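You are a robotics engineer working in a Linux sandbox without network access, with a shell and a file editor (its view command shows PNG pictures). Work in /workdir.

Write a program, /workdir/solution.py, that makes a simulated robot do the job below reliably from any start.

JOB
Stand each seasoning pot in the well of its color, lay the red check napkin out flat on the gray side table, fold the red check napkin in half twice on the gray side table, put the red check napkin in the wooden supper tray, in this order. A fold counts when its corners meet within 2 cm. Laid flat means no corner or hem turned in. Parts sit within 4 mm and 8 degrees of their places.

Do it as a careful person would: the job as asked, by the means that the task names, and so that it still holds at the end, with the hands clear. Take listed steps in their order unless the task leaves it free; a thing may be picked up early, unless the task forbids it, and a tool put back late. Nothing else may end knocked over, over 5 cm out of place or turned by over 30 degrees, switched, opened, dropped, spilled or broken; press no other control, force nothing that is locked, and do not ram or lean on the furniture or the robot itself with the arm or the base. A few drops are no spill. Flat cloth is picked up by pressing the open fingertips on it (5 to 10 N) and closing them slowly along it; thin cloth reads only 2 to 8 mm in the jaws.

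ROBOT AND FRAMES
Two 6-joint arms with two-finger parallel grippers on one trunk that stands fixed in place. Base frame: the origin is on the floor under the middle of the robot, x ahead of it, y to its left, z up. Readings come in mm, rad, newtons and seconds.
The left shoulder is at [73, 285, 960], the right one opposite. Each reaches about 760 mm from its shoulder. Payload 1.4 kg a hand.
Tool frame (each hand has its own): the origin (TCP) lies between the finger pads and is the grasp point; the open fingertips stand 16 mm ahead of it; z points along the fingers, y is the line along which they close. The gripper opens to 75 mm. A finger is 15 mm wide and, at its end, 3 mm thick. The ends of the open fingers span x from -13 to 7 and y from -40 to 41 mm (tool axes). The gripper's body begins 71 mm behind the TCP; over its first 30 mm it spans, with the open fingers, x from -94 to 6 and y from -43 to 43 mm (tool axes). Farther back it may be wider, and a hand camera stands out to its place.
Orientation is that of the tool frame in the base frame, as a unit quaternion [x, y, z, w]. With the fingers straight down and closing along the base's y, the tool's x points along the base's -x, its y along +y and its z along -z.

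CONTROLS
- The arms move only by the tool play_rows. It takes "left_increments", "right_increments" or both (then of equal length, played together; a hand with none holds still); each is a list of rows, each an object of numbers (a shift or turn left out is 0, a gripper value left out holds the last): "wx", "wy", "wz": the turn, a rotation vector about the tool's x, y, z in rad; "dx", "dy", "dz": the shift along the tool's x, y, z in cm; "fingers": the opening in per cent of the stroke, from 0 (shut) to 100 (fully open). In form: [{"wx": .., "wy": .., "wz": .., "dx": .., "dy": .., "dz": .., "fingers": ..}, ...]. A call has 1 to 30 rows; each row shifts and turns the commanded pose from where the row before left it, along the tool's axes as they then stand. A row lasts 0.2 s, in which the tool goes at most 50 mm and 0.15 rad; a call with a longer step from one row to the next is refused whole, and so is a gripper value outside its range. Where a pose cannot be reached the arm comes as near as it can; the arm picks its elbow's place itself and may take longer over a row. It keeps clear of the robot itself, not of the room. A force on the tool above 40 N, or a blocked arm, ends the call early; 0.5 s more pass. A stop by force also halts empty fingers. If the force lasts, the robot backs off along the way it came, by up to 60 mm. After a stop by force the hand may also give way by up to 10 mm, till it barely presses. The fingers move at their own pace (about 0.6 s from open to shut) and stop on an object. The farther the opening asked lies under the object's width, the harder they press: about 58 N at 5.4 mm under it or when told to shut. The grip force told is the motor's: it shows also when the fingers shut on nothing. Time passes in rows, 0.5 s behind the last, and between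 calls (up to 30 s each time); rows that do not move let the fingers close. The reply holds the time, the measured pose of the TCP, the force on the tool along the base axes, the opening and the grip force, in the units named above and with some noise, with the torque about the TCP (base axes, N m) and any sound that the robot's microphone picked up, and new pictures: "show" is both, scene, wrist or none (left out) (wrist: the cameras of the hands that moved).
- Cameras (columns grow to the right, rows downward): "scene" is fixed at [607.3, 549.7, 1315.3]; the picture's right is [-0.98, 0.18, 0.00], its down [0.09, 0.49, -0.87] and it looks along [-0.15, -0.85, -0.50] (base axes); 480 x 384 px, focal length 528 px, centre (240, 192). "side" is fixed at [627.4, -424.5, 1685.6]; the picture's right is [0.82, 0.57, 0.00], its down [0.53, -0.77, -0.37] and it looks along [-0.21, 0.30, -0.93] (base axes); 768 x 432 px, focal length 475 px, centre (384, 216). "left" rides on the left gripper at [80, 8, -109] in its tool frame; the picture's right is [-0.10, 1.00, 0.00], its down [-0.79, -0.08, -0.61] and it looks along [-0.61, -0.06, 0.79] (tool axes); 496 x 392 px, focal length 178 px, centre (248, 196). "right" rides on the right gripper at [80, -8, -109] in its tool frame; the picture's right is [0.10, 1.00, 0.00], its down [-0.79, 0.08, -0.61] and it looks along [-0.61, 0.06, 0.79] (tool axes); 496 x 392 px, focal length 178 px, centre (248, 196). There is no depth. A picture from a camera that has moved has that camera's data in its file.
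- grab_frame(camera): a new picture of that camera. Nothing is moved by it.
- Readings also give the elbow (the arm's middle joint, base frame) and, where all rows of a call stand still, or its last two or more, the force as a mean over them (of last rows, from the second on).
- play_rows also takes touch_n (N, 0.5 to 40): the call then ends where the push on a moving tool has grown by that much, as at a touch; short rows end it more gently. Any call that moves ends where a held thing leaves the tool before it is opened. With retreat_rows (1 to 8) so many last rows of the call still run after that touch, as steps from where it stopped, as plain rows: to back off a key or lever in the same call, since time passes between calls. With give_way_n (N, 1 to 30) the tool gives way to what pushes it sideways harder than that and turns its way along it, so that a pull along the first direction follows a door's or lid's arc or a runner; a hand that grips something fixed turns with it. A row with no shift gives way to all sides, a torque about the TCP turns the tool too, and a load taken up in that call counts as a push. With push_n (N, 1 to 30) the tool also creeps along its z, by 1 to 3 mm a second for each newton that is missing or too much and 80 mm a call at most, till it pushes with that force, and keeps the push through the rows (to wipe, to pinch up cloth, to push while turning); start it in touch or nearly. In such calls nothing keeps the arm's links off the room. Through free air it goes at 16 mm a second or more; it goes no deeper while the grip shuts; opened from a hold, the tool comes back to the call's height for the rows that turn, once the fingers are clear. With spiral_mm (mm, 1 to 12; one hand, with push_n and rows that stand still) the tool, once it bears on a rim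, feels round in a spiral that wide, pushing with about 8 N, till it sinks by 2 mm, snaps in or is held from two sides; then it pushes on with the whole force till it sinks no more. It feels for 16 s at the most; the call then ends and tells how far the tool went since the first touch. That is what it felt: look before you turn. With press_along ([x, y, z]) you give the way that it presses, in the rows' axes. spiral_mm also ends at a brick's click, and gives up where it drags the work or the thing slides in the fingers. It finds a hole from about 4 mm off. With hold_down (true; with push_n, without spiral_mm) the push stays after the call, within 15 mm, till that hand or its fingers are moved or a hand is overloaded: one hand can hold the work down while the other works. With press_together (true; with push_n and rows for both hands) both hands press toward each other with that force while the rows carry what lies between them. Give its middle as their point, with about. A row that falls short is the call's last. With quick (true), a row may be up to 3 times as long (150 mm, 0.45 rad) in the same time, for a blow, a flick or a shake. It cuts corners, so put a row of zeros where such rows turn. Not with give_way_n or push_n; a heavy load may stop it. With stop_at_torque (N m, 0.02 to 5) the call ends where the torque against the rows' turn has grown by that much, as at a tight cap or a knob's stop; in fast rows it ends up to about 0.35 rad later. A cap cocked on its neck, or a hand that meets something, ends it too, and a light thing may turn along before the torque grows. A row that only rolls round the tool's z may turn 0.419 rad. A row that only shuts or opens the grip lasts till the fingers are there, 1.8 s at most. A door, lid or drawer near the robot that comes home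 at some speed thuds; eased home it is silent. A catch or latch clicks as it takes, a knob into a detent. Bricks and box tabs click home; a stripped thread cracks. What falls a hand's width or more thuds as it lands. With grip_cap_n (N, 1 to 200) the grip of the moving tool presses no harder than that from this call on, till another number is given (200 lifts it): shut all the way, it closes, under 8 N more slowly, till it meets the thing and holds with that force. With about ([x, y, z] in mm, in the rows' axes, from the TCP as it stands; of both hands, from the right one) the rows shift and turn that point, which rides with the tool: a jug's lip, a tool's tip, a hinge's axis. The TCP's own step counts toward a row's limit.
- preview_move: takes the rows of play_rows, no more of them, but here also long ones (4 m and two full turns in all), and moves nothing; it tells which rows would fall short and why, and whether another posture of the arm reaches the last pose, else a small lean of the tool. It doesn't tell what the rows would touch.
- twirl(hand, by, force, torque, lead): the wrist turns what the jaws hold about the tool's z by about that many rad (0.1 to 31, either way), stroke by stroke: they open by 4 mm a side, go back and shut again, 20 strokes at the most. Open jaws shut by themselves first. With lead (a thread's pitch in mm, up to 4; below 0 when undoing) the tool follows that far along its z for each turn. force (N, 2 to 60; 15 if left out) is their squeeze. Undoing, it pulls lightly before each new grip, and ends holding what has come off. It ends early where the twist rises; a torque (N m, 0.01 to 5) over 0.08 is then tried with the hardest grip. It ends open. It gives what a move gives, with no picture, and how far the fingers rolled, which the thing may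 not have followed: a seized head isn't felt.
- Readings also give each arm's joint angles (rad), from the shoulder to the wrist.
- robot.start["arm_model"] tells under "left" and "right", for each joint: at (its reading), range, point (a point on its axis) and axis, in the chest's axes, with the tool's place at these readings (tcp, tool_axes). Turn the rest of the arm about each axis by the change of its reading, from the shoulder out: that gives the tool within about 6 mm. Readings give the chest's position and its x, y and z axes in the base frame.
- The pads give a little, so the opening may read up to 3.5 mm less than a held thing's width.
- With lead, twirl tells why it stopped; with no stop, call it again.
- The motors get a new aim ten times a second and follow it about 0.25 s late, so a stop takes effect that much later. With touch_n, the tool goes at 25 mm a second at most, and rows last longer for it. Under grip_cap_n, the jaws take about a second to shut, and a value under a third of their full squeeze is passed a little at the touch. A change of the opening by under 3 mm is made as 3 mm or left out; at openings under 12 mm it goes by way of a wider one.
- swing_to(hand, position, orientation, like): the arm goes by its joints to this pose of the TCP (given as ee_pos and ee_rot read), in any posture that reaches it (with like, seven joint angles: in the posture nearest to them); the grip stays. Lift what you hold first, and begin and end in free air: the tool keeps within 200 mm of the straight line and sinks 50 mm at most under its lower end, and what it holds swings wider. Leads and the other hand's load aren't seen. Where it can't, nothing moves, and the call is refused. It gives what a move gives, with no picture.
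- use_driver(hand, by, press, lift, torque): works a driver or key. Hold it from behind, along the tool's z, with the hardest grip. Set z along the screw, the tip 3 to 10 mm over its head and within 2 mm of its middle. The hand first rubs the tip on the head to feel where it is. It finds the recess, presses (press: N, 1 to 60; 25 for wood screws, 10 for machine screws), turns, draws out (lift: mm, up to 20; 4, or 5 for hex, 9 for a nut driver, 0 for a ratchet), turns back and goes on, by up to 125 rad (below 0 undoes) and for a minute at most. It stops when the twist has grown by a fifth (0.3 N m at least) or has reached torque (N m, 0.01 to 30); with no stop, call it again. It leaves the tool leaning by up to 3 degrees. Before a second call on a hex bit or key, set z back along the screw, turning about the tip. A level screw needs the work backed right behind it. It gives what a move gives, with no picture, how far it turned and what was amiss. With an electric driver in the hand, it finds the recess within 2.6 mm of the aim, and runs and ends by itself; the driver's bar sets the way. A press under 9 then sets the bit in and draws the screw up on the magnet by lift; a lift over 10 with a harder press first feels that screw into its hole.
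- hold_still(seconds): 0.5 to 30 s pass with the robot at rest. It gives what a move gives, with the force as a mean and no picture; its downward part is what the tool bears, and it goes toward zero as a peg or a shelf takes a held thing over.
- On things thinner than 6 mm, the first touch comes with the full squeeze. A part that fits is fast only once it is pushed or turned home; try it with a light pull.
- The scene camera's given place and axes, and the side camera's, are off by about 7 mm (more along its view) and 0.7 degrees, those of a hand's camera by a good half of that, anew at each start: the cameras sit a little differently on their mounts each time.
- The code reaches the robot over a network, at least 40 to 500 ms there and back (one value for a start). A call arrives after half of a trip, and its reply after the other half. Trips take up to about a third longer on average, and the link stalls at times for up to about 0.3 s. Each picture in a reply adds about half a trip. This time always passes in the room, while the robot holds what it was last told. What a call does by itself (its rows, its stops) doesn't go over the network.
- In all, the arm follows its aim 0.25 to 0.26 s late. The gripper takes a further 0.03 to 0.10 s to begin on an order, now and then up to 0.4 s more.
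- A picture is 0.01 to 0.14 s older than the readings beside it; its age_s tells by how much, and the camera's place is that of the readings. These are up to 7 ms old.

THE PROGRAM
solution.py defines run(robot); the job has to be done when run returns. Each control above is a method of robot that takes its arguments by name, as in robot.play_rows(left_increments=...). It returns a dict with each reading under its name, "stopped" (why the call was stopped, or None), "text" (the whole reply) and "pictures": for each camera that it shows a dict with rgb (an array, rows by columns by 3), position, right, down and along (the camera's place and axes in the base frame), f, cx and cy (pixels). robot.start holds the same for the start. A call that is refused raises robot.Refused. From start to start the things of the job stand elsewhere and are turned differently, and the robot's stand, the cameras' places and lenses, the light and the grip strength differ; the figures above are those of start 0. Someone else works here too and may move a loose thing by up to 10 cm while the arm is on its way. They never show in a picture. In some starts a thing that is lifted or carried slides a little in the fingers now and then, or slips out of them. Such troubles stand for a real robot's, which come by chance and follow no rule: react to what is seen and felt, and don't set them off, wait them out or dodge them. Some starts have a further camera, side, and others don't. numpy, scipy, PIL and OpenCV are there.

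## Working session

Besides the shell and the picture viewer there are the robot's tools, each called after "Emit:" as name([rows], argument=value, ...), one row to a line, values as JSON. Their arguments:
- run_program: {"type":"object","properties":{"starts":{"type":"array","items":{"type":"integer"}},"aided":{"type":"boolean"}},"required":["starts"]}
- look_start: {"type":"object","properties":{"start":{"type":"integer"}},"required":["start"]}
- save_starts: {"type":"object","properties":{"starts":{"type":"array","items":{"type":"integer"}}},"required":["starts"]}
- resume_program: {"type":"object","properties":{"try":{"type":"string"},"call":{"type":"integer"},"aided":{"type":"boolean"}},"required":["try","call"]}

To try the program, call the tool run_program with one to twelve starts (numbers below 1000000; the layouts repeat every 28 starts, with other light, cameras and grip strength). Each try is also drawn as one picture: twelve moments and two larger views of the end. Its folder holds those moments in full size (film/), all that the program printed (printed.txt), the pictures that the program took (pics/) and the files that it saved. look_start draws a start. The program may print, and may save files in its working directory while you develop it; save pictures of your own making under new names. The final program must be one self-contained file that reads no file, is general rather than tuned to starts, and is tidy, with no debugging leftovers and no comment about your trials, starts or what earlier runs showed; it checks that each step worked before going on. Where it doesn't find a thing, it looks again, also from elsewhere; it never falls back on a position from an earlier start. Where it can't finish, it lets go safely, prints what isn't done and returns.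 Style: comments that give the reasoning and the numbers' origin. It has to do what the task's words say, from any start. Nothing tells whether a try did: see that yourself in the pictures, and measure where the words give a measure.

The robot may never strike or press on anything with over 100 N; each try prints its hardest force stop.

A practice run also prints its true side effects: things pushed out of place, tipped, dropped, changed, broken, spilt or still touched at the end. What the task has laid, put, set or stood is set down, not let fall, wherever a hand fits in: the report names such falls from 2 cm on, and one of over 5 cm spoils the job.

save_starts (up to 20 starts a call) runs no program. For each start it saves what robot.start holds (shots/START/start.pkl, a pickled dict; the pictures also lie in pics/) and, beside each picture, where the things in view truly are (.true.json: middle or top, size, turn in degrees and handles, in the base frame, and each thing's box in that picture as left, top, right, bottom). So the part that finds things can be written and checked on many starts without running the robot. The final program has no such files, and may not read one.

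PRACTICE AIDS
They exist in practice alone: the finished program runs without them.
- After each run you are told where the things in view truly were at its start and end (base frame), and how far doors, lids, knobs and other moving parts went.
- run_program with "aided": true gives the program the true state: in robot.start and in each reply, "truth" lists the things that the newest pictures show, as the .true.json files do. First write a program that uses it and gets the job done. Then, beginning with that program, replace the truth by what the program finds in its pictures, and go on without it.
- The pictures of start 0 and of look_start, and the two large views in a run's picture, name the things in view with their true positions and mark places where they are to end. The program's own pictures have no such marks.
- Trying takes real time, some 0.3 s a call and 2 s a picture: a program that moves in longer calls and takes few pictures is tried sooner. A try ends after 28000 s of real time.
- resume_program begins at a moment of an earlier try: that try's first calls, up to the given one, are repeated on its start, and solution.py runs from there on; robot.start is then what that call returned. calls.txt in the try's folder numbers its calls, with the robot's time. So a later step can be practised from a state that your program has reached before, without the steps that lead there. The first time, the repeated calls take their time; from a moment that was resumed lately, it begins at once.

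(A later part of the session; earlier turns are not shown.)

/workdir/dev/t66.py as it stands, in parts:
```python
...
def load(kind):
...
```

```bash
cd /workdir; python3 - <<'E'
import pickle,glob
last=None
for f in sorted(glob.glob('/workdir/runs/136_start151/views/*.pkl')):
    d=pickle.load(open(f,'rb')); s=[(t['name'][:5],t['centre'],t['tilt']) for t in d['truth'] or [] if t['name'][:5] in('black','white') and 'centre' in t]
    if s!=last and s: print(f[-13:],d['reading']['t'],s); last=s
E
grep -n -E 'LOG|DEBUG|ANGLES|stats|tilts' src/*.py | grep -v -E '^[^:]*:[0-9]+: *(LOG|DEBUG_[A-Z]+)\(' | cut -c1-200; cat src/70_clothmoves.py
```

```text
001_right.pkl 4.3 [('white', [345.0, -416.0, 768.0], 0), ('black', [341.0, -324.0, 768.0], 0)]
023_right.pkl 91.8 [('white', [345.0, -416.0, 768.0], 0), ('black', [334.0, -330.0, 757.0], 90)]
033_right.pkl 130.9 [('white', [369.0, -409.0, 768.0], 0), ('black', [334.0, -330.0, 757.0], 90)]
037_right.pkl 161.2 [('white', [369.0, -409.0, 768.0], 0), ('black', [330.0, -318.0, 757.0], 90)]
047_right.pkl 190.5 [('white', [423.0, -300.0, 845.0], 0), ('black', [330.0, -318.0, 757.0], 90)]
048_right.pkl 194.1 [('white', [420.0, -300.0, 796.0], 0), ('black', [330.0, -318.0, 757.0], 90)]
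src/30_calib.py:157:            _, labels, stats, _ = cv2.connectedComponentsWithStats(dark.astype(np.uint8))
src/30_calib.py:158:            rows, cols = np.nonzero(labels == 1 + stats[1:, 4].argmax())
src/30_calib.py:210:        view.stats = (int(found.sum()), int(visible.sum()), int((abs(r) < 1).sum()), round(float(np.median(abs(r))), 2), round(surprise))
src/40_rig.py:89:        if 'every row' not in text: LOG('   PREVIEW', text[:200])
src/60_clothsight.py:29:        count, labels, stats, _ = cv2.connectedComponentsWithStats(self.reddish)
src/60_clothsight.py:30:        self.cloth = (labels == 1 + stats[1:, 4].argmax() if count > 1 else labels > 0).astype(np.float32)
src/70_clothmoves.py:171:    tilts = []
src/70_clothmoves.py:175:        tilts.append(np.degrees(tilt))
src/75_spread.py:354:        else: LOG('OP miss')
src/85_napkin.py:25:            if DEBUG_GAP(self.rig, folds, overhang(sight, folds)) > 11 * leeway or corner_misread(sight, folds) > 0.55 * leeway:
src/85_napkin.py:74:    while rig.reading["t"] < TIME_LIMIT and troubles < 6 and not DEBUG_LATE(napkin):


# ------------------------------------------------------------- handling cloth
TABLE_FRONT = -258.0      # in the room's frame, as are all places below
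TIP = np.array([6.0, 0, 16])   # the end of the fingers' edge that touches first when the hand leans
CLOTH_Z = TABLE_Z + 3
# The orientations a hand may take, as heading, lean and tilt in the frame of the cloth it holds.
# The ridge that a pinch raises runs along that frame's x at the headings 0 and 180.
ANGLE_GRID = np.mgrid[-180:180:15, 4:69:8, -45:46:15].reshape(3, -1).T
TURNS = np.array([aim(heading, lean) @ rot_x(np.radians(tilt)) for heading, lean, tilt in ANGLE_GRID])
HOVER = 80.0   # over the cloth, where a hand is clear of any heap
PINCH_OPENING = 44.0
BARRED = 1e4   # the cost of what cannot be done


def degrees_between(A, B):
    """The angles between all orientations of one stack and all of another."""
    return np.degrees(np.arccos(np.clip((A.reshape(-1, 9) @ B.reshape(-1, 9).T - 1) / 2, -1, 1)))


def tip(rig, hand):
    p, R = rig.tool(hand)
    return p + R @ TIP


def tip_pose(point, R):
    return point - R @ TIP, R


class Station:
    """A point on the way of one or both hands: where their fingertips are, how the cloth between
    the fingers is turned, and how much it matters that they don't twist it. The hands in `strokes` bear
    on the table, and need room along a straight stroke from there: upwards for a pinch, which takes
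    both fingertips, or sideways for smoothing, which takes the one that goes ahead."""

    def __init__(self, tips, frame, care=1.0, strokes=()):
        self.tips, self.frame, self.care, self.strokes = tips, frame, care, dict(strokes)

    def choices(self, rig, hand, opening, margin):
        """The orientations that the arm reaches and that have room, their costs, and the arm's balls."""
        stroke, across = self.strokes.get(hand, np.zeros(3)), TURNS[:, :, 1] @ self.frame.T
        if stroke[2]:
            k = np.flatnonzero((ANGLE_GRID[:, 2] == 0) & (ANGLE_GRID[:, 1] > 10))
        else:
            k, opening = np.flatnonzero((across @ stroke) * across[:, 2] < 1), 25
        points = [self.tips[hand] + s * self.strokes[hand] for s in (1, 0.5) if hand in self.strokes] + [self.tips[hand]]
        for point in points:
            p, R = tip_pose(point, self.frame @ TURNS[k])
            q = posture(hand, p - rig.cal.shift(hand, R), R)[0] - rig.cal.joint_error(hand, HOME_JOINTS)
            slack = np.minimum(q - JOINT_MIN, JOINT_MAX - q).min(1)
            reached = slack > 0.06 + margin / 150
            k, slack = k[reached], slack[reached]
        poses = [tip_pose(point, self.frame @ TURNS[k]) for point in points]
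        gap = np.min([np.minimum(rig.clearance(hand, pose, opening), over_work(rig, hand_points(hand, pose, opening)))
                      for pose in poses], 0)
        twist, _, tilt = np.degrees(np.arcsin(TURNS[k, :, 1].T.clip(-1, 1)))
        lean = (ANGLE_GRID[k, 1] - 12) / 30
        cost = self.care * ((twist / 20) ** 2 + (tilt / 35) ** 2) + lean ** 2 + 5 * ramp(slack, 0.35, 0.08) + 4 * ramp(gap, 16, 4)
        balls = np.concatenate([arm_balls(hand, pose) for pose in poses[::-1]], -2)
        return poses[0][1][gap > 4], cost[gap > 4], balls[gap > 4]


def over_work(rig, points):
    """The least gap between a hand's points and the tray's walls or, but for the fingers, the table."""
    u, v, z = np.moveaxis(within(rig.cal.tray, points), -1, 0)
    outside = np.maximum(abs(u) - TRAY_HALF[0], abs(v) - TRAY_HALF[1])
    inside = np.minimum(BAY_HALF[0] - abs(u - BAY[0]), BAY_HALF[1] - abs(v))
    over_table = np.maximum(z - CLOTH_Z, TABLE_FRONT - u)[..., FINGER_POINTS:]
    return np.minimum(np.max([outside, inside, z - TRAY_RIM_Z], 0).min(-1), over_table.min(-1))


def plan_way(rig, stations, opening, held=False, margin=0):
    """The cost and each hand's poses at all stations; None if there is no such way.
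    With `held`, the way goes on from the hands' present orientations.

    Each hand's cheapest chain of orientations is found by dynamic programming. The hands take
    turns at it, each keeping clear of the other's last chain."""
    choices = {}
    for i in np.argsort([not station.strokes for station in stations], kind="stable"):
        for hand in stations[i].tips:
            choices[hand, i] = stations[i].choices(rig, hand, opening, margin)
            if not len(choices[hand, i][0]):
                return None
    hands, chosen, costs = list(stations[-1].tips), {}, {}
    for hand in hands * len(hands):
        total, before, faced, back = np.zeros(1), rig.goal(hand)[1][None] if held else None, None, {}
        for i in [i for i, station in enumerate(stations) if hand in station.tips]:
            R, cost, balls = choices[hand, i]
            other = OTHER[hand], i
            if other in choices:
                # At first the other hand is only known to need room round its fingertips.
                theirs = choices[other][2]
                gap = gap_between(balls, theirs[chosen[other]] if other in chosen else theirs[0, :1] + [0, 0, 30, 15]) - margin
                cost = cost + 2 * ramp(gap, 15, 0) + np.maximum(-gap, 0) + BARRED * (gap < -6)
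            turn = np.zeros((1, len(R))) if before is None else degrees_between(before, R)
            # A hand that is turned by half a turn looks as good as before, but it has wrung the cloth.
            facing = R[:, :, 1] @ stations[i].frame[:, 1] > 0
            wrung = before is not None and facing != (faced if back else before[:, :, 1] @ stations[i].frame[:, 1] > 0)[:, None]
            ways = total[:, None] + (turn / 25) ** 2 + BARRED * (turn > 55) + 500 * stations[i].care * wrung
            back[i], total, before, faced = ways.argmin(0), ways.min(0) + cost, R, facing
        k, costs[hand] = total.argmin(), total.min()
        for i in reversed(back):
            chosen[hand, i], k = k, back[i][k]
    if max(costs.values()) > BARRED:
        return None
    return sum(costs.values()), [{hand: tip_pose(point, choices[hand, i][0][chosen[hand, i]])
                                  for hand, point in station.tips.items()} for i, station in enumerate(stations)]


def taking(tips, frame, care):
    """The stations for pinching these points, one hand after the other. The hand that holds already may lean aside."""
    stations, holding = [], {}
    for hand, point in tips.items():
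        stations.append(Station({**holding, hand: point}, frame, 2 * care, {hand: HOVER * UP}))
        holding[hand] = point + 10 * UP
    return stations


def paths(way):
    return {hand: [poses[hand] for poses in way] for hand in way[0]}


def held_way(rig, stations, opening):
    """A way on from here for what the hands hold, which the robot itself agrees with; or None."""
    for margin in (0, 12, 24):
        plan = plan_way(rig, stations, opening, True, margin)
        if plan and rig.allows(paths(plan[1])):
            return plan[1]
    return None


def follow(rig, way, step=20):
    """Go through these poses. If the cloth slips from one hand, the other still has to set it down."""
    while way:
        stopped = rig.move(paths(way), step=step)
        if not stopped:
            return
        if "left the tool" not in stopped:
            raise Trouble(stopped)
        far = [sum(np.linalg.norm(rig.tool(hand)[0] - poses[hand][0]) for hand in poses) for poses in way]
        way = way[min(np.argmin(far) + 1, len(way) - 1):]


def press_way(hand, point, R):
    """Leaning fingers skid outwards under a push straight down; a push that leans back as much doesn't."""
    out = outward(hand, point)
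    return unit(-UP - sum(d * np.tan(share * np.arcsin(R[:, 2] @ d)) for d, share in ((out, 0.8), (np.cross(UP, out), 0.4))))


def press_cloth(rig, hands, rows, newtons, **options):
    """Play the same rows with these hands while they press on the table. Returns why they stopped early, or None."""
    turns = [rig.tool(hand)[1] for hand in hands]
    ways = [press_way(hand, tip(rig, hand), R) for hand, R in zip(hands, turns)]
    return rig.play({hand: rows for hand in hands}, push_n=-newtons * np.mean(ways, 0)[2],
                    press_along=unit(sum(way @ R for way, R in zip(ways, turns))).tolist(), **options)


def holds_cloth(rig, hand):
    return 0.4 < rig.opening(hand) < 12.5   # empty fingers read 0, one thickness about 1


def touch(rig, hand, point, R, opening, newtons):
    """From above, press the open fingertips on this point of the cloth."""
    way = press_way(hand, point, R)
    near = tip_pose(point + 5 * way / way[2], R)
    rig.go({hand: [(near[0] + 25 * UP, R)]}, opening=opening)
    rig.go({hand: [near]}, step=12)
    rig.settle(hand, near, 1.5)
    press_cloth(rig, [hand], [{}] * 5, newtons)
    # The soft wrist comes to rest askew, and a finger that bears harder would drag the cloth from under the other.
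    tilts = []
    for _ in range(4):
        now = rig.tool(hand)[1]
        tilt = now[2, 1] - R[2, 1]
        tilts.append(np.degrees(tilt))
        if abs(tilt) < np.radians(0.25):
            break
        turn = -tilt * np.cross(now[:, 1], UP) @ now
        press_cloth(rig, [hand], [dict(zip(("wx", "wy", "wz"), turn.clip(-0.08, 0.08))), {}], newtons, about=TIP.tolist())
    LOG('   pressed', hand, within(rig.room, point)[:2], ANGLES(R), tip(rig, hand) - point, 'tilts', np.array(tilts), rig.reading[hand + '_moment'])


def shut(rig, hands, stride, newtons=None, still=0):
    """Shut the fingers by `stride` mm a row, pressing on the table if `newtons` is given. With `still`, the finger on that
    side of the tool's y stays in its place. Cloth that buckles may pass for a thing that has left them, which ends the call."""
    for _ in range(4):
        start = min(max(rig.opening(hand) for hand in hands), 75)
        count = 1 + int(start / stride)
        rows = [{"fingers": mm / 0.75, "dy": still * start / count / 20} for mm in np.linspace(start, 0, count + 1)[1:]]
        if not (press_cloth(rig, hands, rows, newtons) if newtons else rig.play({hand: rows for hand in hands})):
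            return


def pinch(rig, hand, point, R, inward):
    """Press the fingertips on the cloth, shut them and lift a little. True if they hold it.
    The second attempt is firmer, and is made `inward` of the first."""
    for again in (0, 1):
        touch(rig, hand, point + again * inward, R, PINCH_OPENING + 6 * again, 6 + 3 * again)
        shut(rig, [hand], 12, 6 + 3 * again)
        rig.move({hand: [tip_pose(tip(rig, hand) + 8 * UP, R)]}, step=10)
        LOG('   pinched', tip(rig, hand) - point, 'w', rig.opening(hand), 't', rig.reading['t'])
        if holds_cloth(rig, hand):
            return True
    return False


def take(rig, way, sight=None, inward=np.zeros(3)):
    """Pinch the cloth as planned by `taking`. With the `sight` that the plan rests on, each hand first looks
    from close by where its point really is. Returns the points taken; if one hand fails, both
    let go, and it returns None."""
    hands = list(way[-1])
    turns = {hand: poses[hand][1] for hand, poses in zip(hands, way)}
    points = {hand: poses[hand][0] + poses[hand][1] @ TIP for hand, poses in zip(hands, way)}
    for hand in hands[::-1] if sight else ():
        rig.travel(hand, tip_pose(points[hand] + HOVER * UP, turns[hand]), opening=PINCH_OPENING)
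        shift, misfit = sight.shift_in(rig.look(hand), points[hand])
        LOG('   close', hand, shift[:2], round(misfit, 2))
        if misfit < 0.2:   # flat cloth matches to 0.05; what stands up does not match at all
            points[hand] = points[hand] + shift
        if hand != hands[0]:
            rig.park(hand)
    for i, hand in enumerate(hands):
        if i:
            follow(rig, [{hands[0]: tip_pose(points[hands[0]] + 10 * UP, way[1][hands[0]][1])}])
        rig.travel(hand, tip_pose(points[hand] + HOVER * UP, turns[hand]), opening=PINCH_OPENING)
        if not (rig.allows({hand: [tip_pose(points[hand], turns[hand])]}) and pinch(rig, hand, points[hand], turns[hand], inward)):
            let_go(rig, hands[i::-1])
            return None
    return points


def let_go(rig, hands, opening=36):
    rig.grip({hand: opening for hand in hands})
    withdraw(rig, hands, 65)


def unpinch(rig, hand, stroke):
    """Press, ease the grip and slide along `stroke`, which draws the pinch's ridge flat."""
    press_cloth(rig, [hand], [{}] * 4, 5)
    slide = dict(zip(("dx", "dy", "dz"), stroke @ rig.tool(hand)[1] / 120))
    press_cloth(rig, [hand], [{"fingers": 14 / 0.75}] + 12 * [slide], 4)


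def withdraw(rig, hands, opening=None):
    """Draw the fingers back along themselves, and up. On the way up they may open further, to shed cloth that clings."""
    for hand in hands:
        p, R = rig.tool(hand)
        wide = max(opening or 0, rig.opening(hand))
        ways = [[(first, R), (at(first - back * outward(hand, p), max(first[2], 835)), R)]
                for first in (p - 25 * R[:, 2] + 10 * UP, p + 30 * UP, p + 30 * UP - 15 * outward(hand, p))
                for back in (0, 25, 60, -25)]
        way = max(ways, key=lambda way: min(min(rig.slack(hand, pose), rig.clearance(hand, pose, wide) / 30, 0.1) for pose in way))
        rig.go({hand: way[:1]}, step=20)
        rig.go({hand: way[1:]}, step=15, opening=opening and min(wide, 75))


def footprint(rig, sight):
    """Points of the table that have cloth on them. What stands up also hides the table behind it,
    but another piece of table in each view."""
    solid = np.all([(part.reddish > 0) | (part.seen < 1) for part in [sight] + sight.parts], 0)
    return on_table(rig, sight.xy[solid & (sight.cloth > 0)])


def ahead(rig):
    return rot_z(rig.room[2])[:, 0]


def on_table(rig, points):
    return points[within(rig.room, np.c_[points, 0 * points[:, 0]])[:, 0] > TABLE_FRONT + 22]


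def slide_way(rig, pins, centre, turn, goal):
    """The plan for sliding the napkin by these points, so that `centre` comes to `goal` and it turns by so many degrees."""
    line = bearing(pins["left"] - pins["right"])
    stations = [Station({hand: p + 70 * UP for hand, p in pins.items()}, rot_z(np.radians(line)), 0.5)]
    for s in np.linspace(0, 1, 5 + int(abs(turn) / 30)):
        tips = {hand: centre + s * (goal - centre) + rot_z(np.radians(s * turn)) @ (p - centre) for hand, p in pins.items()}
        stray = max([0] + [TABLE_FRONT + 24 - within(rig.room, p)[0] for p in tips.values() if s])
        stations.append(Station({hand: p + stray * ahead(rig) for hand, p in tips.items()}, rot_z(np.radians(line + s * turn)), 0.5))
    return plan_way(rig, stations, 10)


def slide(rig, way):
    """The cloth clings to two shut fingertips, and its layers to each other, better than to the table."""
    depth, (above, *way) = {}, way
    for hand, (p, R) in way[0].items():
        rig.travel(hand, above[hand], opening=0)
        rig.go({hand: [(p + 8 * UP, R)]}, step=12)
        rig.settle(hand, (p + 8 * UP, R), 1.5)
        press_cloth(rig, [hand], [{}] * 6, 4)
        depth[hand] = max(CLOTH_Z - tip(rig, hand)[2] + 5, 6.5)   # the arm's give makes a steady push of this
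        rig.move({hand: [(p + 15 * UP, R)]}, step=10)
    LOG('   slide', [(within(rig.room, p + R @ TIP)[:2].round().tolist(), ANGLES(R)) for p, R in way[0].values()], depth)
    follow(rig, [{hand: (p - depth[hand] * UP, R) for hand, (p, R) in poses.items()} for poses in way], step=8)
    # The soft arms lag behind under the table's friction.
    for _ in range(2):
        follow(rig, [{hand: (rig.goal(hand)[0] + at(p - rig.tool(hand)[0], 0), R) for hand, (p, R) in way[-1].items()}], step=5)
    LOG('   lag', [(way[-1][hand][0] - rig.tool(hand)[0]) for hand in SIDE])
    withdraw(rig, SIDE)
    return True


def cheapest(plans):
    plans = [plan for plan in plans if plan]
    LOG('   plans', [round(plan[0]) for plan in plans])
    return min(plans, key=lambda plan: plan[0])[1] if plans else None
```

```bash
cd /workdir; cat src/30_calib.py; python3 -c "import pyflakes"
```

```text
# ---------------------------------------------------------- self-calibration
def place(frame, points):
    """Points of a frame on the table (x, y, turn) in the base frame."""
    return np.asarray(points, float) @ rot_z(frame[2]).T + [frame[0], frame[1], 0]


def within(frame, points):
    return (np.asarray(points, float) - [frame[0], frame[1], 0]) @ rot_z(frame[2])


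def gravity_moments(hand, q):
    """Rough moments (N m) of the arm's weight on shoulder, elbow and wrist, less their mid values."""
    p, R, joints = forward(hand, q)
    out = unit(np.r_[joints[0, :2] - arm_base(hand)[:2], 0])
    weights = np.array([joints[:2].mean(0), joints[1:3].mean(0), joints[2], p + R @ [-40, 0, -130]]) @ out
    newtons = np.array([12.0, 10, 4, 11])
    return np.array([newtons[k:] @ (weights[k:] - joints[j] @ out) for j, k in ((0, 0), (1, 1), (2, 3))]) / 1e3 - [9, 5, 0]


def tray_outline(eye):
    """Edges between wood and anything else as seen from `eye`, all in the tray's frame:
    points, tangents, and the direction away from the wood. The four rings come first."""
    a = np.linspace(0, 2 * np.pi, 28, endpoint=False)
    out = np.c_[np.cos(a), np.sin(a), 0 * a]
    parts = [(well + RING_RADIUS * out, np.cross(UP, out), -out) for well in WELLS]
    for axis in (0, 1):
        for sign in (-1, 1):
            n, t = sign * np.eye(3)[axis], np.eye(3)[1 - axis]
            # A wall that faces the camera shows its foot against the table, any other its rim.
            z = TABLE_Z if eye @ n > TRAY_HALF[axis] else TRAY_RIM_Z
            s = np.linspace(-1, 1, 24)[:, None] * (TRAY_HALF[1 - axis] - 4)
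            parts.append((n * TRAY_HALF[axis] + s * t + z * UP, np.tile(t, (24, 1)), np.tile(n, (24, 1))))
    return [np.vstack(x) for x in zip(*parts)]


def tray_template(step):
    """Grid points in the tray's frame, weighted +1 where wood should be and less than 0 around."""
    grid = np.mgrid[-176:177:step, -144:145:step].reshape(2, -1).T.astype(float)
    in_ring = np.linalg.norm(grid[:, None] - WELLS[:, :2], axis=2).min(1) < RING_RADIUS
    weight = np.where((abs(grid) < TRAY_HALF).all(1), np.where(in_ring, -0.3, 1), -1)
    return np.c_[grid, np.full(len(grid), 757.0)], weight


class Calibration:
    """An iterated Kalman filter for what the readings do not tell.

    The wrists are off by degrees, through fixed offsets of the joints and through sag, so the
    hands stray from their readings the more they leave their home posture. Every picture of
    the tray, whose shape is known, refines those errors, the cameras' mounts and the tray's
    place together. Pictures of the fingertips tie each camera to its hand.
    """

    # Spreads before any picture. An arm has 6 joint offsets (rad), 3 sags (rad per N m), its
    # camera's turn (rad) and shift (mm) on the mount, and shifts of its base and tool (mm).
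    ARM = ([0.008] * 3 + [0.05, 0.04, 0.05] + [0.001, 0.002, 0.005]
           + [0.007] * 3 + [4] * 3 + [3] * 3 + [2, 1, 3])
    FIXED = [0.012] * 3 + [8] * 3
    TRAY = [25, 25, 0.05]
    PLAY = np.radians([0.15, 0.15, 0.15, 0.25, 0.25, 0.25])   # of the joints, anew in each picture

    def __init__(self, tray, cameras):
        self.slots, spread = {}, list(self.TRAY)
        for name in cameras:
            part = self.ARM if name in SIDE else self.FIXED
            self.slots[name] = np.arange(len(spread), len(spread) + len(part))
            spread += part
        self.spread = np.array(spread)
        self.state = np.r_[tray, np.zeros(len(spread) - 3)]
        self.cov = np.eye(len(spread))   # in units of self.spread

    @property
    def tray(self):
        return self.state[:3]

    def joint_error(self, hand, q, state=None):
        x = (self.state if state is None else state)[self.slots[hand]]
        return x[:6] + np.r_[0, x[6:9] * gravity_moments(hand, q), 0, 0]

    def shift(self, hand, R, state=None):
        """What is left of the TCP's error after the joints' share, which counts from home."""
        x = (self.state if state is None else state)[self.slots[hand]]
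        strayed = forward(hand, HOME_JOINTS + x[:6])[0] - forward(hand, HOME_JOINTS)[0]
        return x[15:18] + R @ x[18:21] - strayed

    def true_tool(self, hand, q, read, state=None, play=0.0):
        p0, R0, _ = forward(hand, q)
        p1, R1, _ = forward(hand, q + self.joint_error(hand, q, state) + play)
        return read[0] + p1 - p0 + self.shift(hand, R1, state), R1 @ R0.T @ read[1]

    def read_joints(self, hand, pose, least_elbow=-np.inf):
        """The joint readings at which the hand truly has this pose, or all but, or None."""
        for short in range(0, 49, 2):
            q = inverse(hand, pose[0] - self.shift(hand, pose[1]) - short * outward(hand, pose[0]), pose[1])
            if q is not None:
                q = q - self.joint_error(hand, q)
                if q[2] > least_elbow:
                    return q
        return None

    def pose_view(self, view, state=None, play=0.0):
        state = self.state if state is None else state
        x = state[self.slots[view.name]]
        p, R, f, centre = view.told
        if view.name in SIDE:
            view.tool = tp, tR = self.true_tool(view.name, view.joints, view.read, state, play)
            rp, rR = view.read
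            view.camera = (tp + tR @ (rR.T @ (p - rp) + x[12:15]), tR @ rot(x[9:12]) @ rR.T @ R, f, centre)
        else:
            view.camera = (p + x[3:], rot(x[:3]) @ R, f, centre)

    def _solve(self, name, residual, noise, guess, robust=np.inf):
        """Gauss-Newton steps on state and joint play (both in units of their spreads, counted
        from the present state). Returns them, their covariance and the last residuals."""
        n = len(self.state)
        prior = np.eye(n + 6)
        prior[:n, :n] = np.linalg.inv(self.cov)
        active = np.r_[0:3, self.slots[name], n:n + 6 * (name in SIDE)]

        def evaluate(y):
            return residual(self.state + y[:n] * self.spread, y[n:] * self.PLAY)

        y = guess.copy()
        for _ in range(2):
            r = evaluate(y)
            J = np.zeros((len(r), n + 6))
            for i in active:
                J[:, i] = (evaluate(y + 1e-3 * np.eye(n + 6)[i]) - r) * 1e3
            w = 1 / (1 + (r / robust) ** 2) / noise ** 2
            info = J.T @ (J * w[:, None]) + prior
            y -= np.linalg.solve(info, J.T @ (w * r) + prior @ y)
        return y, np.linalg.inv(info)[:n, :n], evaluate(y)

    def _accept(self, y, cov):
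        self.state = self.state + y[:len(self.state)] * self.spread
        self.cov = cov

    def observe(self, name, residual, noise):
        """Take in a direct measurement; `residual` is a function of state and joint play."""
        self._accept(*self._solve(name, residual, noise, np.zeros(len(self.state) + 6))[:2])

    def loosen_tray(self, mm):
        """Allow for the tray having slid by about this much."""
        self.cov[:3, :3] += np.diag((np.array([mm, mm, mm / 300]) / self.spread[:3]) ** 2)

    def see_fingertips(self, views):
        """The fingers stay put in a hand's pictures while the background changes, so the brightest
        of several pictures shows their dark tips crisply."""
        view = views[-1]
        bright = np.max([v.image.mean(2) for v in views], axis=0)
        tips = np.array([[5.8, y, 15.5] for y in (-39.0, 39.0)])
        found = []
        for u, v in project(view.told, view.read[0] + tips @ view.read[1].T).astype(int):
            patch = cv2.resize(bright[v - 16:v + 24, u - 20:u + 20], None, fx=4, fy=4)
            dark = patch < (np.percentile(patch[-30:], 15) + np.median(patch[:30])) / 2
            _, labels, stats, _ = cv2.connectedComponentsWithStats(dark.astype(np.uint8))
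            rows, cols = np.nonzero(labels == 1 + stats[1:, 4].argmax())
            found.append([u - 20 + (cols[rows < rows.min() + 6].mean() + 0.5) / 4, v - 16 + rows.min() / 4])

        def residual(state, play):
            self.pose_view(view, state)
            return (view.project(view.tool[0] + tips @ view.tool[1].T) - found).ravel()

        if abs(residual(self.state, 0)).max() < 15:
            self.observe(view.name, residual, 0.5)

    def _coarse_turn(self, view):
        """The turn of the camera that lays the tray's shape best on the wood in the picture."""
        points, weight = tray_template(8)
        points = place(self.tray, points)
        wood = cv2.GaussianBlur(view.wood, (0, 0), 1.5) * view.free
        p, R, f, centre = view.camera
        turns = np.radians(np.mgrid[-9:9.1:1.5, -9:9.1:1.5, -6:6.1:3].reshape(3, -1).T)
        score = [sample(wood, project((p, R @ rot(t), f, centre), points)) @ weight - 1500 * t @ t for t in turns]
        return R @ rot(turns[np.argmax(score)])

    def see_tray(self, view, rough=False):
        """Fit the tray's outline and rings. On success the filter and view.camera are refined."""
        n = len(self.state)
        y, tray = np.zeros(n + 6), self.tray
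        self.pose_view(view)
        if rough:
            view.camera = (view.camera[0], self._coarse_turn(view)) + view.camera[2:]
        for reach in (10, 6, 3, 2) if rough else (5, 3, 2):
            eye = rot_z(-tray[2]) @ (view.camera[0] - at(tray, 0))
            points, tangents, outward = tray_outline(eye)
            turn = rot_z(tray[2]).T
            uv, normal = view.normals(place(tray, points), tangents @ turn, outward @ turn)
            edge, found = view.edges(view.wood, uv, normal, reach)
            # A search that is wider than a ring would catch the wrong side of it.
            ring_size = np.ptp(uv[:112].reshape(4, 28, 2), axis=1).min(1).repeat(28)
            found[:112] &= ring_size > 4 * reach
            # Wood is grainy and shaded towards its edges, which makes it look a little smaller.
            edge += np.repeat([0.15, 0.55, 0.45], [84, 28, 96])[:, None] * normal
            if found.sum() < 30:
                self.pose_view(view)
                return False

            def residual(state, play):
                self.pose_view(view, state, play)
                return ((view.project(place(state, points[found])) - edge[found]) * normal[found]).sum(1)

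            # Errors of neighbouring edge points go together, so each counts for little.
            y, cov, r = self._solve(view.name, residual, 0.75 * reach, y, 0.3 * reach if reach < 10 else 30)
            tray = self.tray + y[:3] * self.spread[:3]
        visible = sample(view.free, uv) > 0.99
        visible[:112] &= ring_size > 4 * reach
        surprise = y[:n] @ np.linalg.solve(self.cov, y[:n]) + y[n:] @ y[n:]
        view.stats = (int(found.sum()), int(visible.sum()), int((abs(r) < 1).sum()), round(float(np.median(abs(r))), 2), round(surprise))
        if (abs(r) < 1).sum() < 0.55 * visible.sum() or surprise > 60:
            self.pose_view(view)
            return False
        self._accept(y, cov)
        return True


def find_tray(views):
    """The tray's rough place (x, y, turn), from the wood that all pictures show on the table's level."""
    step = 8
    grid = np.stack(np.mgrid[0:1000:step, -1000:1000:step], -1)
    points = np.concatenate([grid, np.full(grid.shape[:2] + (1,), 757)], -1)
    # The fixed cameras know their places better than the hands do.
    wood = sum(sample(v.wood, v.project(points)) * (0.3 if v.name in SIDE else 1) for v in views)
    weight = tray_template(step)[1].reshape(45, 37).astype(np.float32)
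    best = (0, None)
    for turn in range(-20, 21, 4):
        kernel = cv2.warpAffine(np.pad(weight, 8), cv2.getRotationMatrix2D((26, 30), turn, 1), (53, 61))
        score = cv2.filter2D(wood.astype(np.float32), -1, kernel, borderType=cv2.BORDER_CONSTANT)
        i = np.unravel_index(score.argmax(), score.shape)
        if score[i] > best[0]:
            best = (score[i], np.r_[grid[i], np.radians(turn)])
    # A third of the tray's 1000 grid points must have shown wood.
    return best[1] if best[0] > 300 else None
Traceback (most recent call last):
  File "<string>", line 1, in <module>
    import pyflakes
ModuleNotFoundError: No module named 'pyflakes'
```

```bash
cd /workdir; wc -l src/*.py; cat dev/build.py; grep -n "def low_room" -A45 src/55_pots.py; cat src/85_napkin.py; cat src/90_run.py
```

```text
   196 src/10_geometry.py
   101 src/20_view.py
   234 src/30_calib.py
   245 src/40_rig.py
   227 src/50_potsight.py
   293 src/55_pots.py
   264 src/60_clothsight.py
   306 src/70_clothmoves.py
   220 src/72_scoop.py
   393 src/75_spread.py
   173 src/80_fold.py
    86 src/85_napkin.py
    33 src/90_run.py
  2771 total
import glob,sys
files=sorted(glob.glob('/workdir/src/[0-8]*.py'))+(sys.argv[1:] or ['/workdir/src/90_run.py'])
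open('/workdir/solution.py','w').write(''.join(open(f).read() for f in files))
156:def low_room(rig, pose, opening):
157-    """The room that the hand has down at the table, where that counts as well. A finger may brush the tray."""
158-    if min(rig.slack(POT_HAND, (pose[0] + z * UP, pose[1])) for z in (0, CARRY_Z - TABLE_Z)) < 0.06:
159-        return -1
160-    points = hand_points(POT_HAND, pose, opening)
161-    tray = np.maximum((abs(within(rig.cal.tray, points)[:, :2]) - TRAY_HALF).max(1), points[:, 2] - TRAY_RIM_Z)
162-    return min(rig.clearance(POT_HAND, pose, opening), tray.min() + 4, points[FINGER_POINTS:, 2].min() - TABLE_Z, 14)
163-
164-
165-def across_pot(spot, back, lean, tilt=0):
166-    """The pose that takes a lying pot near its cap, with the open fingertips 3 mm over the table. The hand leans
167-    along the pot, and beside the wall it may also tilt round it."""
168-    axis = towards(spot[2])
169-    roll = rot(np.radians(tilt) * axis)
170-    R = roll @ aim(spot[2] + back, lean)
171-    lowest = min((finger_hull(sign, 50)[:4] @ R[2]).min() for sign in (-1, 1))
172-    return at(spot, AXIS_Z) + 12 * axis + (3 - POT_RADIUS - lowest) * roll[:, 2] / roll[2, 2], R
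173-
174-
175-def plan_raising(rig, spot):
176-    """The hand's poses for taking a pot that lies at this spot and for setting it down, and whether it then stands; or None.
177-    The hand cannot lie level on the table, so it leans one way before the quarter turn and the other way after it.
178-    If it has no room for that, it first lays the pot where it will have."""
179-    places = [place(rig.room, [x, y, 0]) for x in (-192, -210) for y in range(-20, 181, 40)]
180-    places = [p for p in places if all(np.linalg.norm((p - other)[:2]) > 62 for other in rig.pots.values())]
181-    # Each end is the pot's middle and the turn that it is given on its way there.
182-    tipping = rot(np.pi / 2 * np.cross(towards(spot[2]), UP))
183-    standing = [(at(p, TABLE_Z + POT_HEIGHT / 2), rot_z(turn) @ tipping) for p in places for turn in np.radians(range(0, 360, 20))]
184-    lying = [(at(p, AXIS_Z), rot_z(np.radians(heading - spot[2]))) for p in places for heading in range(-100, 101, 25)
185-             if all(low_room(rig, across_pot(at(p, heading + error), 0, -35), 50) > 7 for error in (-10, 10))]
186-    plans = []
187-    for back, lean, tilt in itertools.product((0, 180), (-35, -20, 0, 20, 35, 43, 51), (0, -12, 12, -22, 22)):
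188-        p, R = across_pot(spot, back, lean, tilt)
189-        room, steep = low_room(rig, (p, R), 50), not tilt and R[:, 2] @ towards(spot[2]) < -0.5
190-        for middle, turn in lying + standing * bool(steep) if room > 2 else ():
191-            end, stands = (middle + turn @ (p - at(spot, AXIS_Z)), turn @ R), turn[2, 2] < 0.5
192-            later, effort = low_room(rig, end, 44), np.linalg.norm(rotvec(turn)) + np.linalg.norm(end[0] - p) / 300
193-            if later > 6:
194-                plans.append((30 * stands + room + later - effort - abs(lean) / 30 - abs(tilt) / 2, (p, R), end, stands))
195-    return max(plans, key=lambda plan: plan[0])[1:] if plans else None
196-
197-
198-def raise_pot(rig, colour, views):
199-    """Stand a pot up again if it has fallen over. False if these views and closer ones do not show it lying within reach."""
200-    spot = find_lying(views, rig.cal.tray, colour, place(rig.room, [TABLE_FRONT, WALLS[1], 0]), place(rig.room, [0, 400, 0]), 0.35)
201-    for tries in range(3):


# ------------------------------------------------------------------- the job
PATIENCE = 11       # steps without a new fold after which the napkin is spread afresh; a failed one counts twice
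TIME_LIMIT = 5000   # s


class Napkin:
    """The napkin's way from the heap into the tray. Each step begins with a new look, which also checks the step before."""

    def __init__(self, rig):
        self.rig, self.spreader = rig, Spreader(rig)
        self.folds = None    # since it was last seen lying flat; None if it has to be spread
        self.steps = 0       # since `folds` last changed
        self.crease = None   # the bearing that the second crease should have

    def judge(self, sight):
        folds = count_folds(sight)
        if lies_flat(sight):
            folds = 0
        elif self.folds is None or folds not in (self.folds, self.folds + 1):
            folds = None
        elif folds > self.folds:
            leeway = 1 + 0.7 * ramp(self.rig.reading["t"] / TIME_LIMIT, 0.6, 0.9)   # when there is little time to do it again
            if DEBUG_GAP(self.rig, folds, overhang(sight, folds)) > 11 * leeway or corner_misread(sight, folds) > 0.55 * leeway:
                folds = None
        self.steps = self.steps + 1 if folds == self.folds else 0
        self.folds = folds if self.steps < PATIENCE else None
        if self.folds == 2:
            self.crease = bearing(side_facing(sight, self.crease if self.steps else 180))
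        if count_folds(sight) and self.steps == 0:
            self.spreader = Spreader(self.rig)

    def step(self):
        """True once it lies folded in the tray."""
        rig = self.rig
        sight = survey_cloth(rig)
        DEBUG_STATE(rig, self, sight)
        if not sight.checked or sight.share < 0.08:
            sight = survey_bay(rig)
            DEBUG_STATE(rig, self, sight, 'bay')
            if self.folds == 2 and lies_in_bay(rig, sight):
                return True
            self.folds = None
            if not (sight.checked and fetch(rig, sight)):
                raise Trouble("the napkin is not to be seen, or out of reach")
            return False
        self.judge(sight)
        DEBUG_JUDGED(rig, self, sight)
        if self.folds is None:
            self.spreader.step(sight)
        elif not self.advance(sight):
            self.steps += 1
            self.spreader.patience -= 2
            self.folds = self.folds or None   # a missed hem may have been turned in
        return False

    def advance(self, sight):
        """False if the next step could not be made."""
        rig, patch = self.rig, sight.patches[0]
        if self.folds < 2:
            lengthwise = patch.steps_across(patch.frame(0)[1]) > 13
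            return fold(rig, sight, self.folds + 1) if lengthwise else turn_strip(rig, sight)
        # The hand draws the napkin by its crease, so that has to face the tray.
        facing = wrap(self.crease - np.degrees(rig.cal.tray[2]))
        if -110 < facing < -32 and self.steps != 5:
            return to_tray(rig, sight, towards(self.crease))
        self.crease += 0.65 * wrap(-45 - facing)   # it follows the hand by 40 to 90 per cent
        return turn_square(rig, sight, wrap(-45 - facing))


def stow_napkin(rig):
    napkin, troubles, free = Napkin(rig), 0, True
    while rig.reading["t"] < TIME_LIMIT and troubles < 6 and not DEBUG_LATE(napkin):
        try:
            if not free:
                set_down(rig)
                free = True
            if napkin.step():
                return
            troubles = max(troubles - 0.5, 0)
        except (Trouble, rig.robot.Refused) as trouble:
            DEBUG_TROUBLE(trouble)
            troubles, free = troubles + 1, False
            napkin.steps += 1
    raise Trouble("the napkin is not " + {None: "laid flat", 0: "folded", 1: "folded twice", 2: "in the tray"}[napkin.folds])


def attempt(rig, step, *arguments):
    """Do a step. Returns a list with what has kept it from being done, if anything has."""
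    try:
        step(rig, *arguments)
        return []
    except (Trouble, rig.robot.Refused) as trouble:
        return [str(trouble)]


def run(robot):
    rig = Rig(robot)
    undone = attempt(rig, Rig.calibrate)
    if undone:
        print("Not done: nothing has been moved, because", undone[0])
        return
    for todo in (COLOURS, [], []):
        undone = attempt(rig, seat_pots, todo)
        if not undone:
            break
        attempt(rig, free_pot_hand)
    # The pots come first; but the napkin can also be done without them, if the hand has come free.
    if holds_pot(rig) and rig.handled:
        undone.append("the napkin has not been touched")
    else:
        undone = attempt(rig, stow_napkin)
        if undone:
            attempt(rig, set_down)
        undone += attempt(rig, seat_pots, [])   # the work beside them may have unseated one
        attempt(rig, free_pot_hand)
    attempt(rig, Rig.park_both)
    print("Not done: " + "; ".join(undone) if undone else "Done: the pots are in their wells, and the folded napkin is in the tray.")
```

```bash
cd /workdir; grep -n "LOG\|DEBUG\|tilts\|\.stats" src/*.py | cut -c1-220
```

```text
src/30_calib.py:210:        view.stats = (int(found.sum()), int(visible.sum()), int((abs(r) < 1).sum()), round(float(np.median(abs(r))), 2), round(surprise))
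src/40_rig.py:87:            LOG('   PREVIEW refused', e)
src/40_rig.py:89:        if 'every row' not in text: LOG('   PREVIEW', text[:200])
src/50_potsight.py:226:    LOG('   lying', colour, best, round(scores.max(), 2), round(cap_side(views, best), 2))
src/55_pots.py:96:        LOG('   tray not fitted', getattr(view, 'stats', None))
src/55_pots.py:127:        LOG('   foot', round(foot_z(), 1), rig.reading['right_ft_force'])
src/55_pots.py:140:        DEBUG_HOVER(rig, colour, pose(RING_Z + 7), foot)
src/55_pots.py:212:        LOG('raise', colour, spot, plan and (plan[0][0], ANGLES(plan[0][1]), plan[1][0], ANGLES(plan[1][1]), plan[2]))
src/55_pots.py:237:            LOG('check', {c: None if f is None else (f - well_top(rig, c))[:2].round(1).tolist() for c, f in fits.items()})
src/55_pots.py:271:            LOG('survey', {c: p[:2].round().tolist() for c, p in rig.pots.items() if c in todo})
src/55_pots.py:284:            LOG('plan', colour, [ANGLES(R) for R in (R_pot, R_well)])
src/55_pots.py:292:            LOG('done', colour, foot is not None, not lost, rig.reading['t'])
src/60_clothsight.py:79:            LOG('   align', shift[:2], round(misfit, 2))
src/70_clothmoves.py:171:    tilts = []
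src/70_clothmoves.py:175:        tilts.append(np.degrees(tilt))
src/70_clothmoves.py:180:    LOG('   pressed', hand, within(rig.room, point)[:2], ANGLES(R), tip(rig, hand) - point, 'tilts', np.array(tilts), rig.reading[hand + '_moment'])
src/70_clothmoves.py:201:        LOG('   pinched', tip(rig, hand) - point, 'w', rig.opening(hand), 't', rig.reading['t'])
src/70_clothmoves.py:217:        LOG('   close', hand, shift[:2], round(misfit, 2))
src/70_clothmoves.py:293:    LOG('   slide', [(within(rig.room, p + R @ TIP)[:2].round().tolist(), ANGLES(R)) for p, R in way[0].values()], depth)
src/70_clothmoves.py:298:    LOG('   lag', [(way[-1][hand][0] - rig.tool(hand)[0]) for hand in SIDE])
src/70_clothmoves.py:305:    LOG('   plans', [round(plan[0]) for plan in plans])
src/72_scoop.py:38:        LOG('   combed', hand, round(np.linalg.norm(poses[hand][0] - p)), round(openings[hand]))
src/72_scoop.py:163:            LOG('   close', hand, shift[:2], round(misfit, 2))
src/72_scoop.py:168:            LOG('OP noroom')
src/72_scoop.py:170:        LOG('   tilt', scoop.tilt, scoop.push, round(scoop.cost))
src/72_scoop.py:175:        DEBUG_SYM(rig, 'low')
src/72_scoop.py:180:            LOG('OP caught')
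src/72_scoop.py:186:        DEBUG_SYM(rig, 'shut')
src/72_scoop.py:202:        LOG('OP', 'scoop' + type(self.piece).__name__ if self.scooping else 'slide', [within(rig.room, p)[:2].round().tolist() for p in self.edges.values()], self.scooping and (round(self.scooping.cos
src/72_scoop.py:205:            LOG('   overrun', self.overrun)
src/72_scoop.py:211:            LOG('OP undo')
src/75_spread.py:53:        DEBUG_SYM(rig, 'laid')
src/75_spread.py:205:        LOG('   taut', round(width), round(span(rig)), rig.opening('left'), rig.opening('right'))
src/75_spread.py:211:        LOG('OP', 'wide' if hold.wide else 'hem' if hold.on_hem else 'heap', round(bearing(hold.out)), round(hold.merit), self.y, [within(rig.room, p)[:2].round().tolist() for p in hold.points])
src/75_spread.py:262:        LOG('OP peel')
src/75_spread.py:291:        LOG('   corners', corners)
src/75_spread.py:344:        LOG('   options', [(round(m), type(h).__name__[:2], round(bearing(h.piece.out if type(h) is Scooping else h.hold.out))) for m, _, h in options[:7]], 'best', round(max(best[0], -999)), 'whim',
src/75_spread.py:347:            LOG('OP fetch')
src/75_spread.py:354:        else: LOG('OP miss')
src/80_fold.py:34:            LOG('   far', hand, within(rig.room, ends[hand] + shift), misfit)
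src/80_fold.py:46:        DEBUG_SYM(rig, 'apex')
src/80_fold.py:49:        DEBUG_SYM(rig, 'over')
src/80_fold.py:51:        LOG('   errors', errors, [ANGLES(R) for p, R in way[-1].values()])
src/80_fold.py:53:        DEBUG_SYM(rig, 'down')
src/80_fold.py:61:        DEBUG_SYM(rig, 'combed')
src/80_fold.py:67:                LOG('   clung')
src/80_fold.py:71:            DEBUG_SYM(rig, 'pressed')
src/80_fold.py:73:            DEBUG_SYM(rig, 'patted')
src/80_fold.py:97:    LOG('OP turn', round(line))
src/80_fold.py:107:    LOG('OP spin', turn, ANGLES(way[0][1]), min(rig.slack(hand, pose) for pose in way))
src/80_fold.py:142:    LOG('OP tray', x, y, first, plan and (round(plan[0]), within(rig.cal.tray, plan[1][-1][hand][0]).round(), [ANGLES(p[hand][1]) for p in plan[1]]))
src/80_fold.py:149:    LOG('   w', rig.opening(hand))
src/80_fold.py:150:    DEBUG_SYM(rig, 'pinched')
src/80_fold.py:155:    DEBUG_SYM(rig, 'in')
src/80_fold.py:172:    LOG('   bay', len(sight.patches[0].nodes) if sight.patches else 0, round(sight.share, 3), inside.all(1).mean().round(3))
src/85_napkin.py:25:            if DEBUG_GAP(self.rig, folds, overhang(sight, folds)) > 11 * leeway or corner_misread(sight, folds) > 0.55 * leeway:
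src/85_napkin.py:38:        DEBUG_STATE(rig, self, sight)
src/85_napkin.py:41:            DEBUG_STATE(rig, self, sight, 'bay')
src/85_napkin.py:49:        DEBUG_JUDGED(rig, self, sight)
src/85_napkin.py:74:    while rig.reading["t"] < TIME_LIMIT and troubles < 6 and not DEBUG_LATE(napkin):
src/85_napkin.py:83:            DEBUG_TROUBLE(trouble)
```

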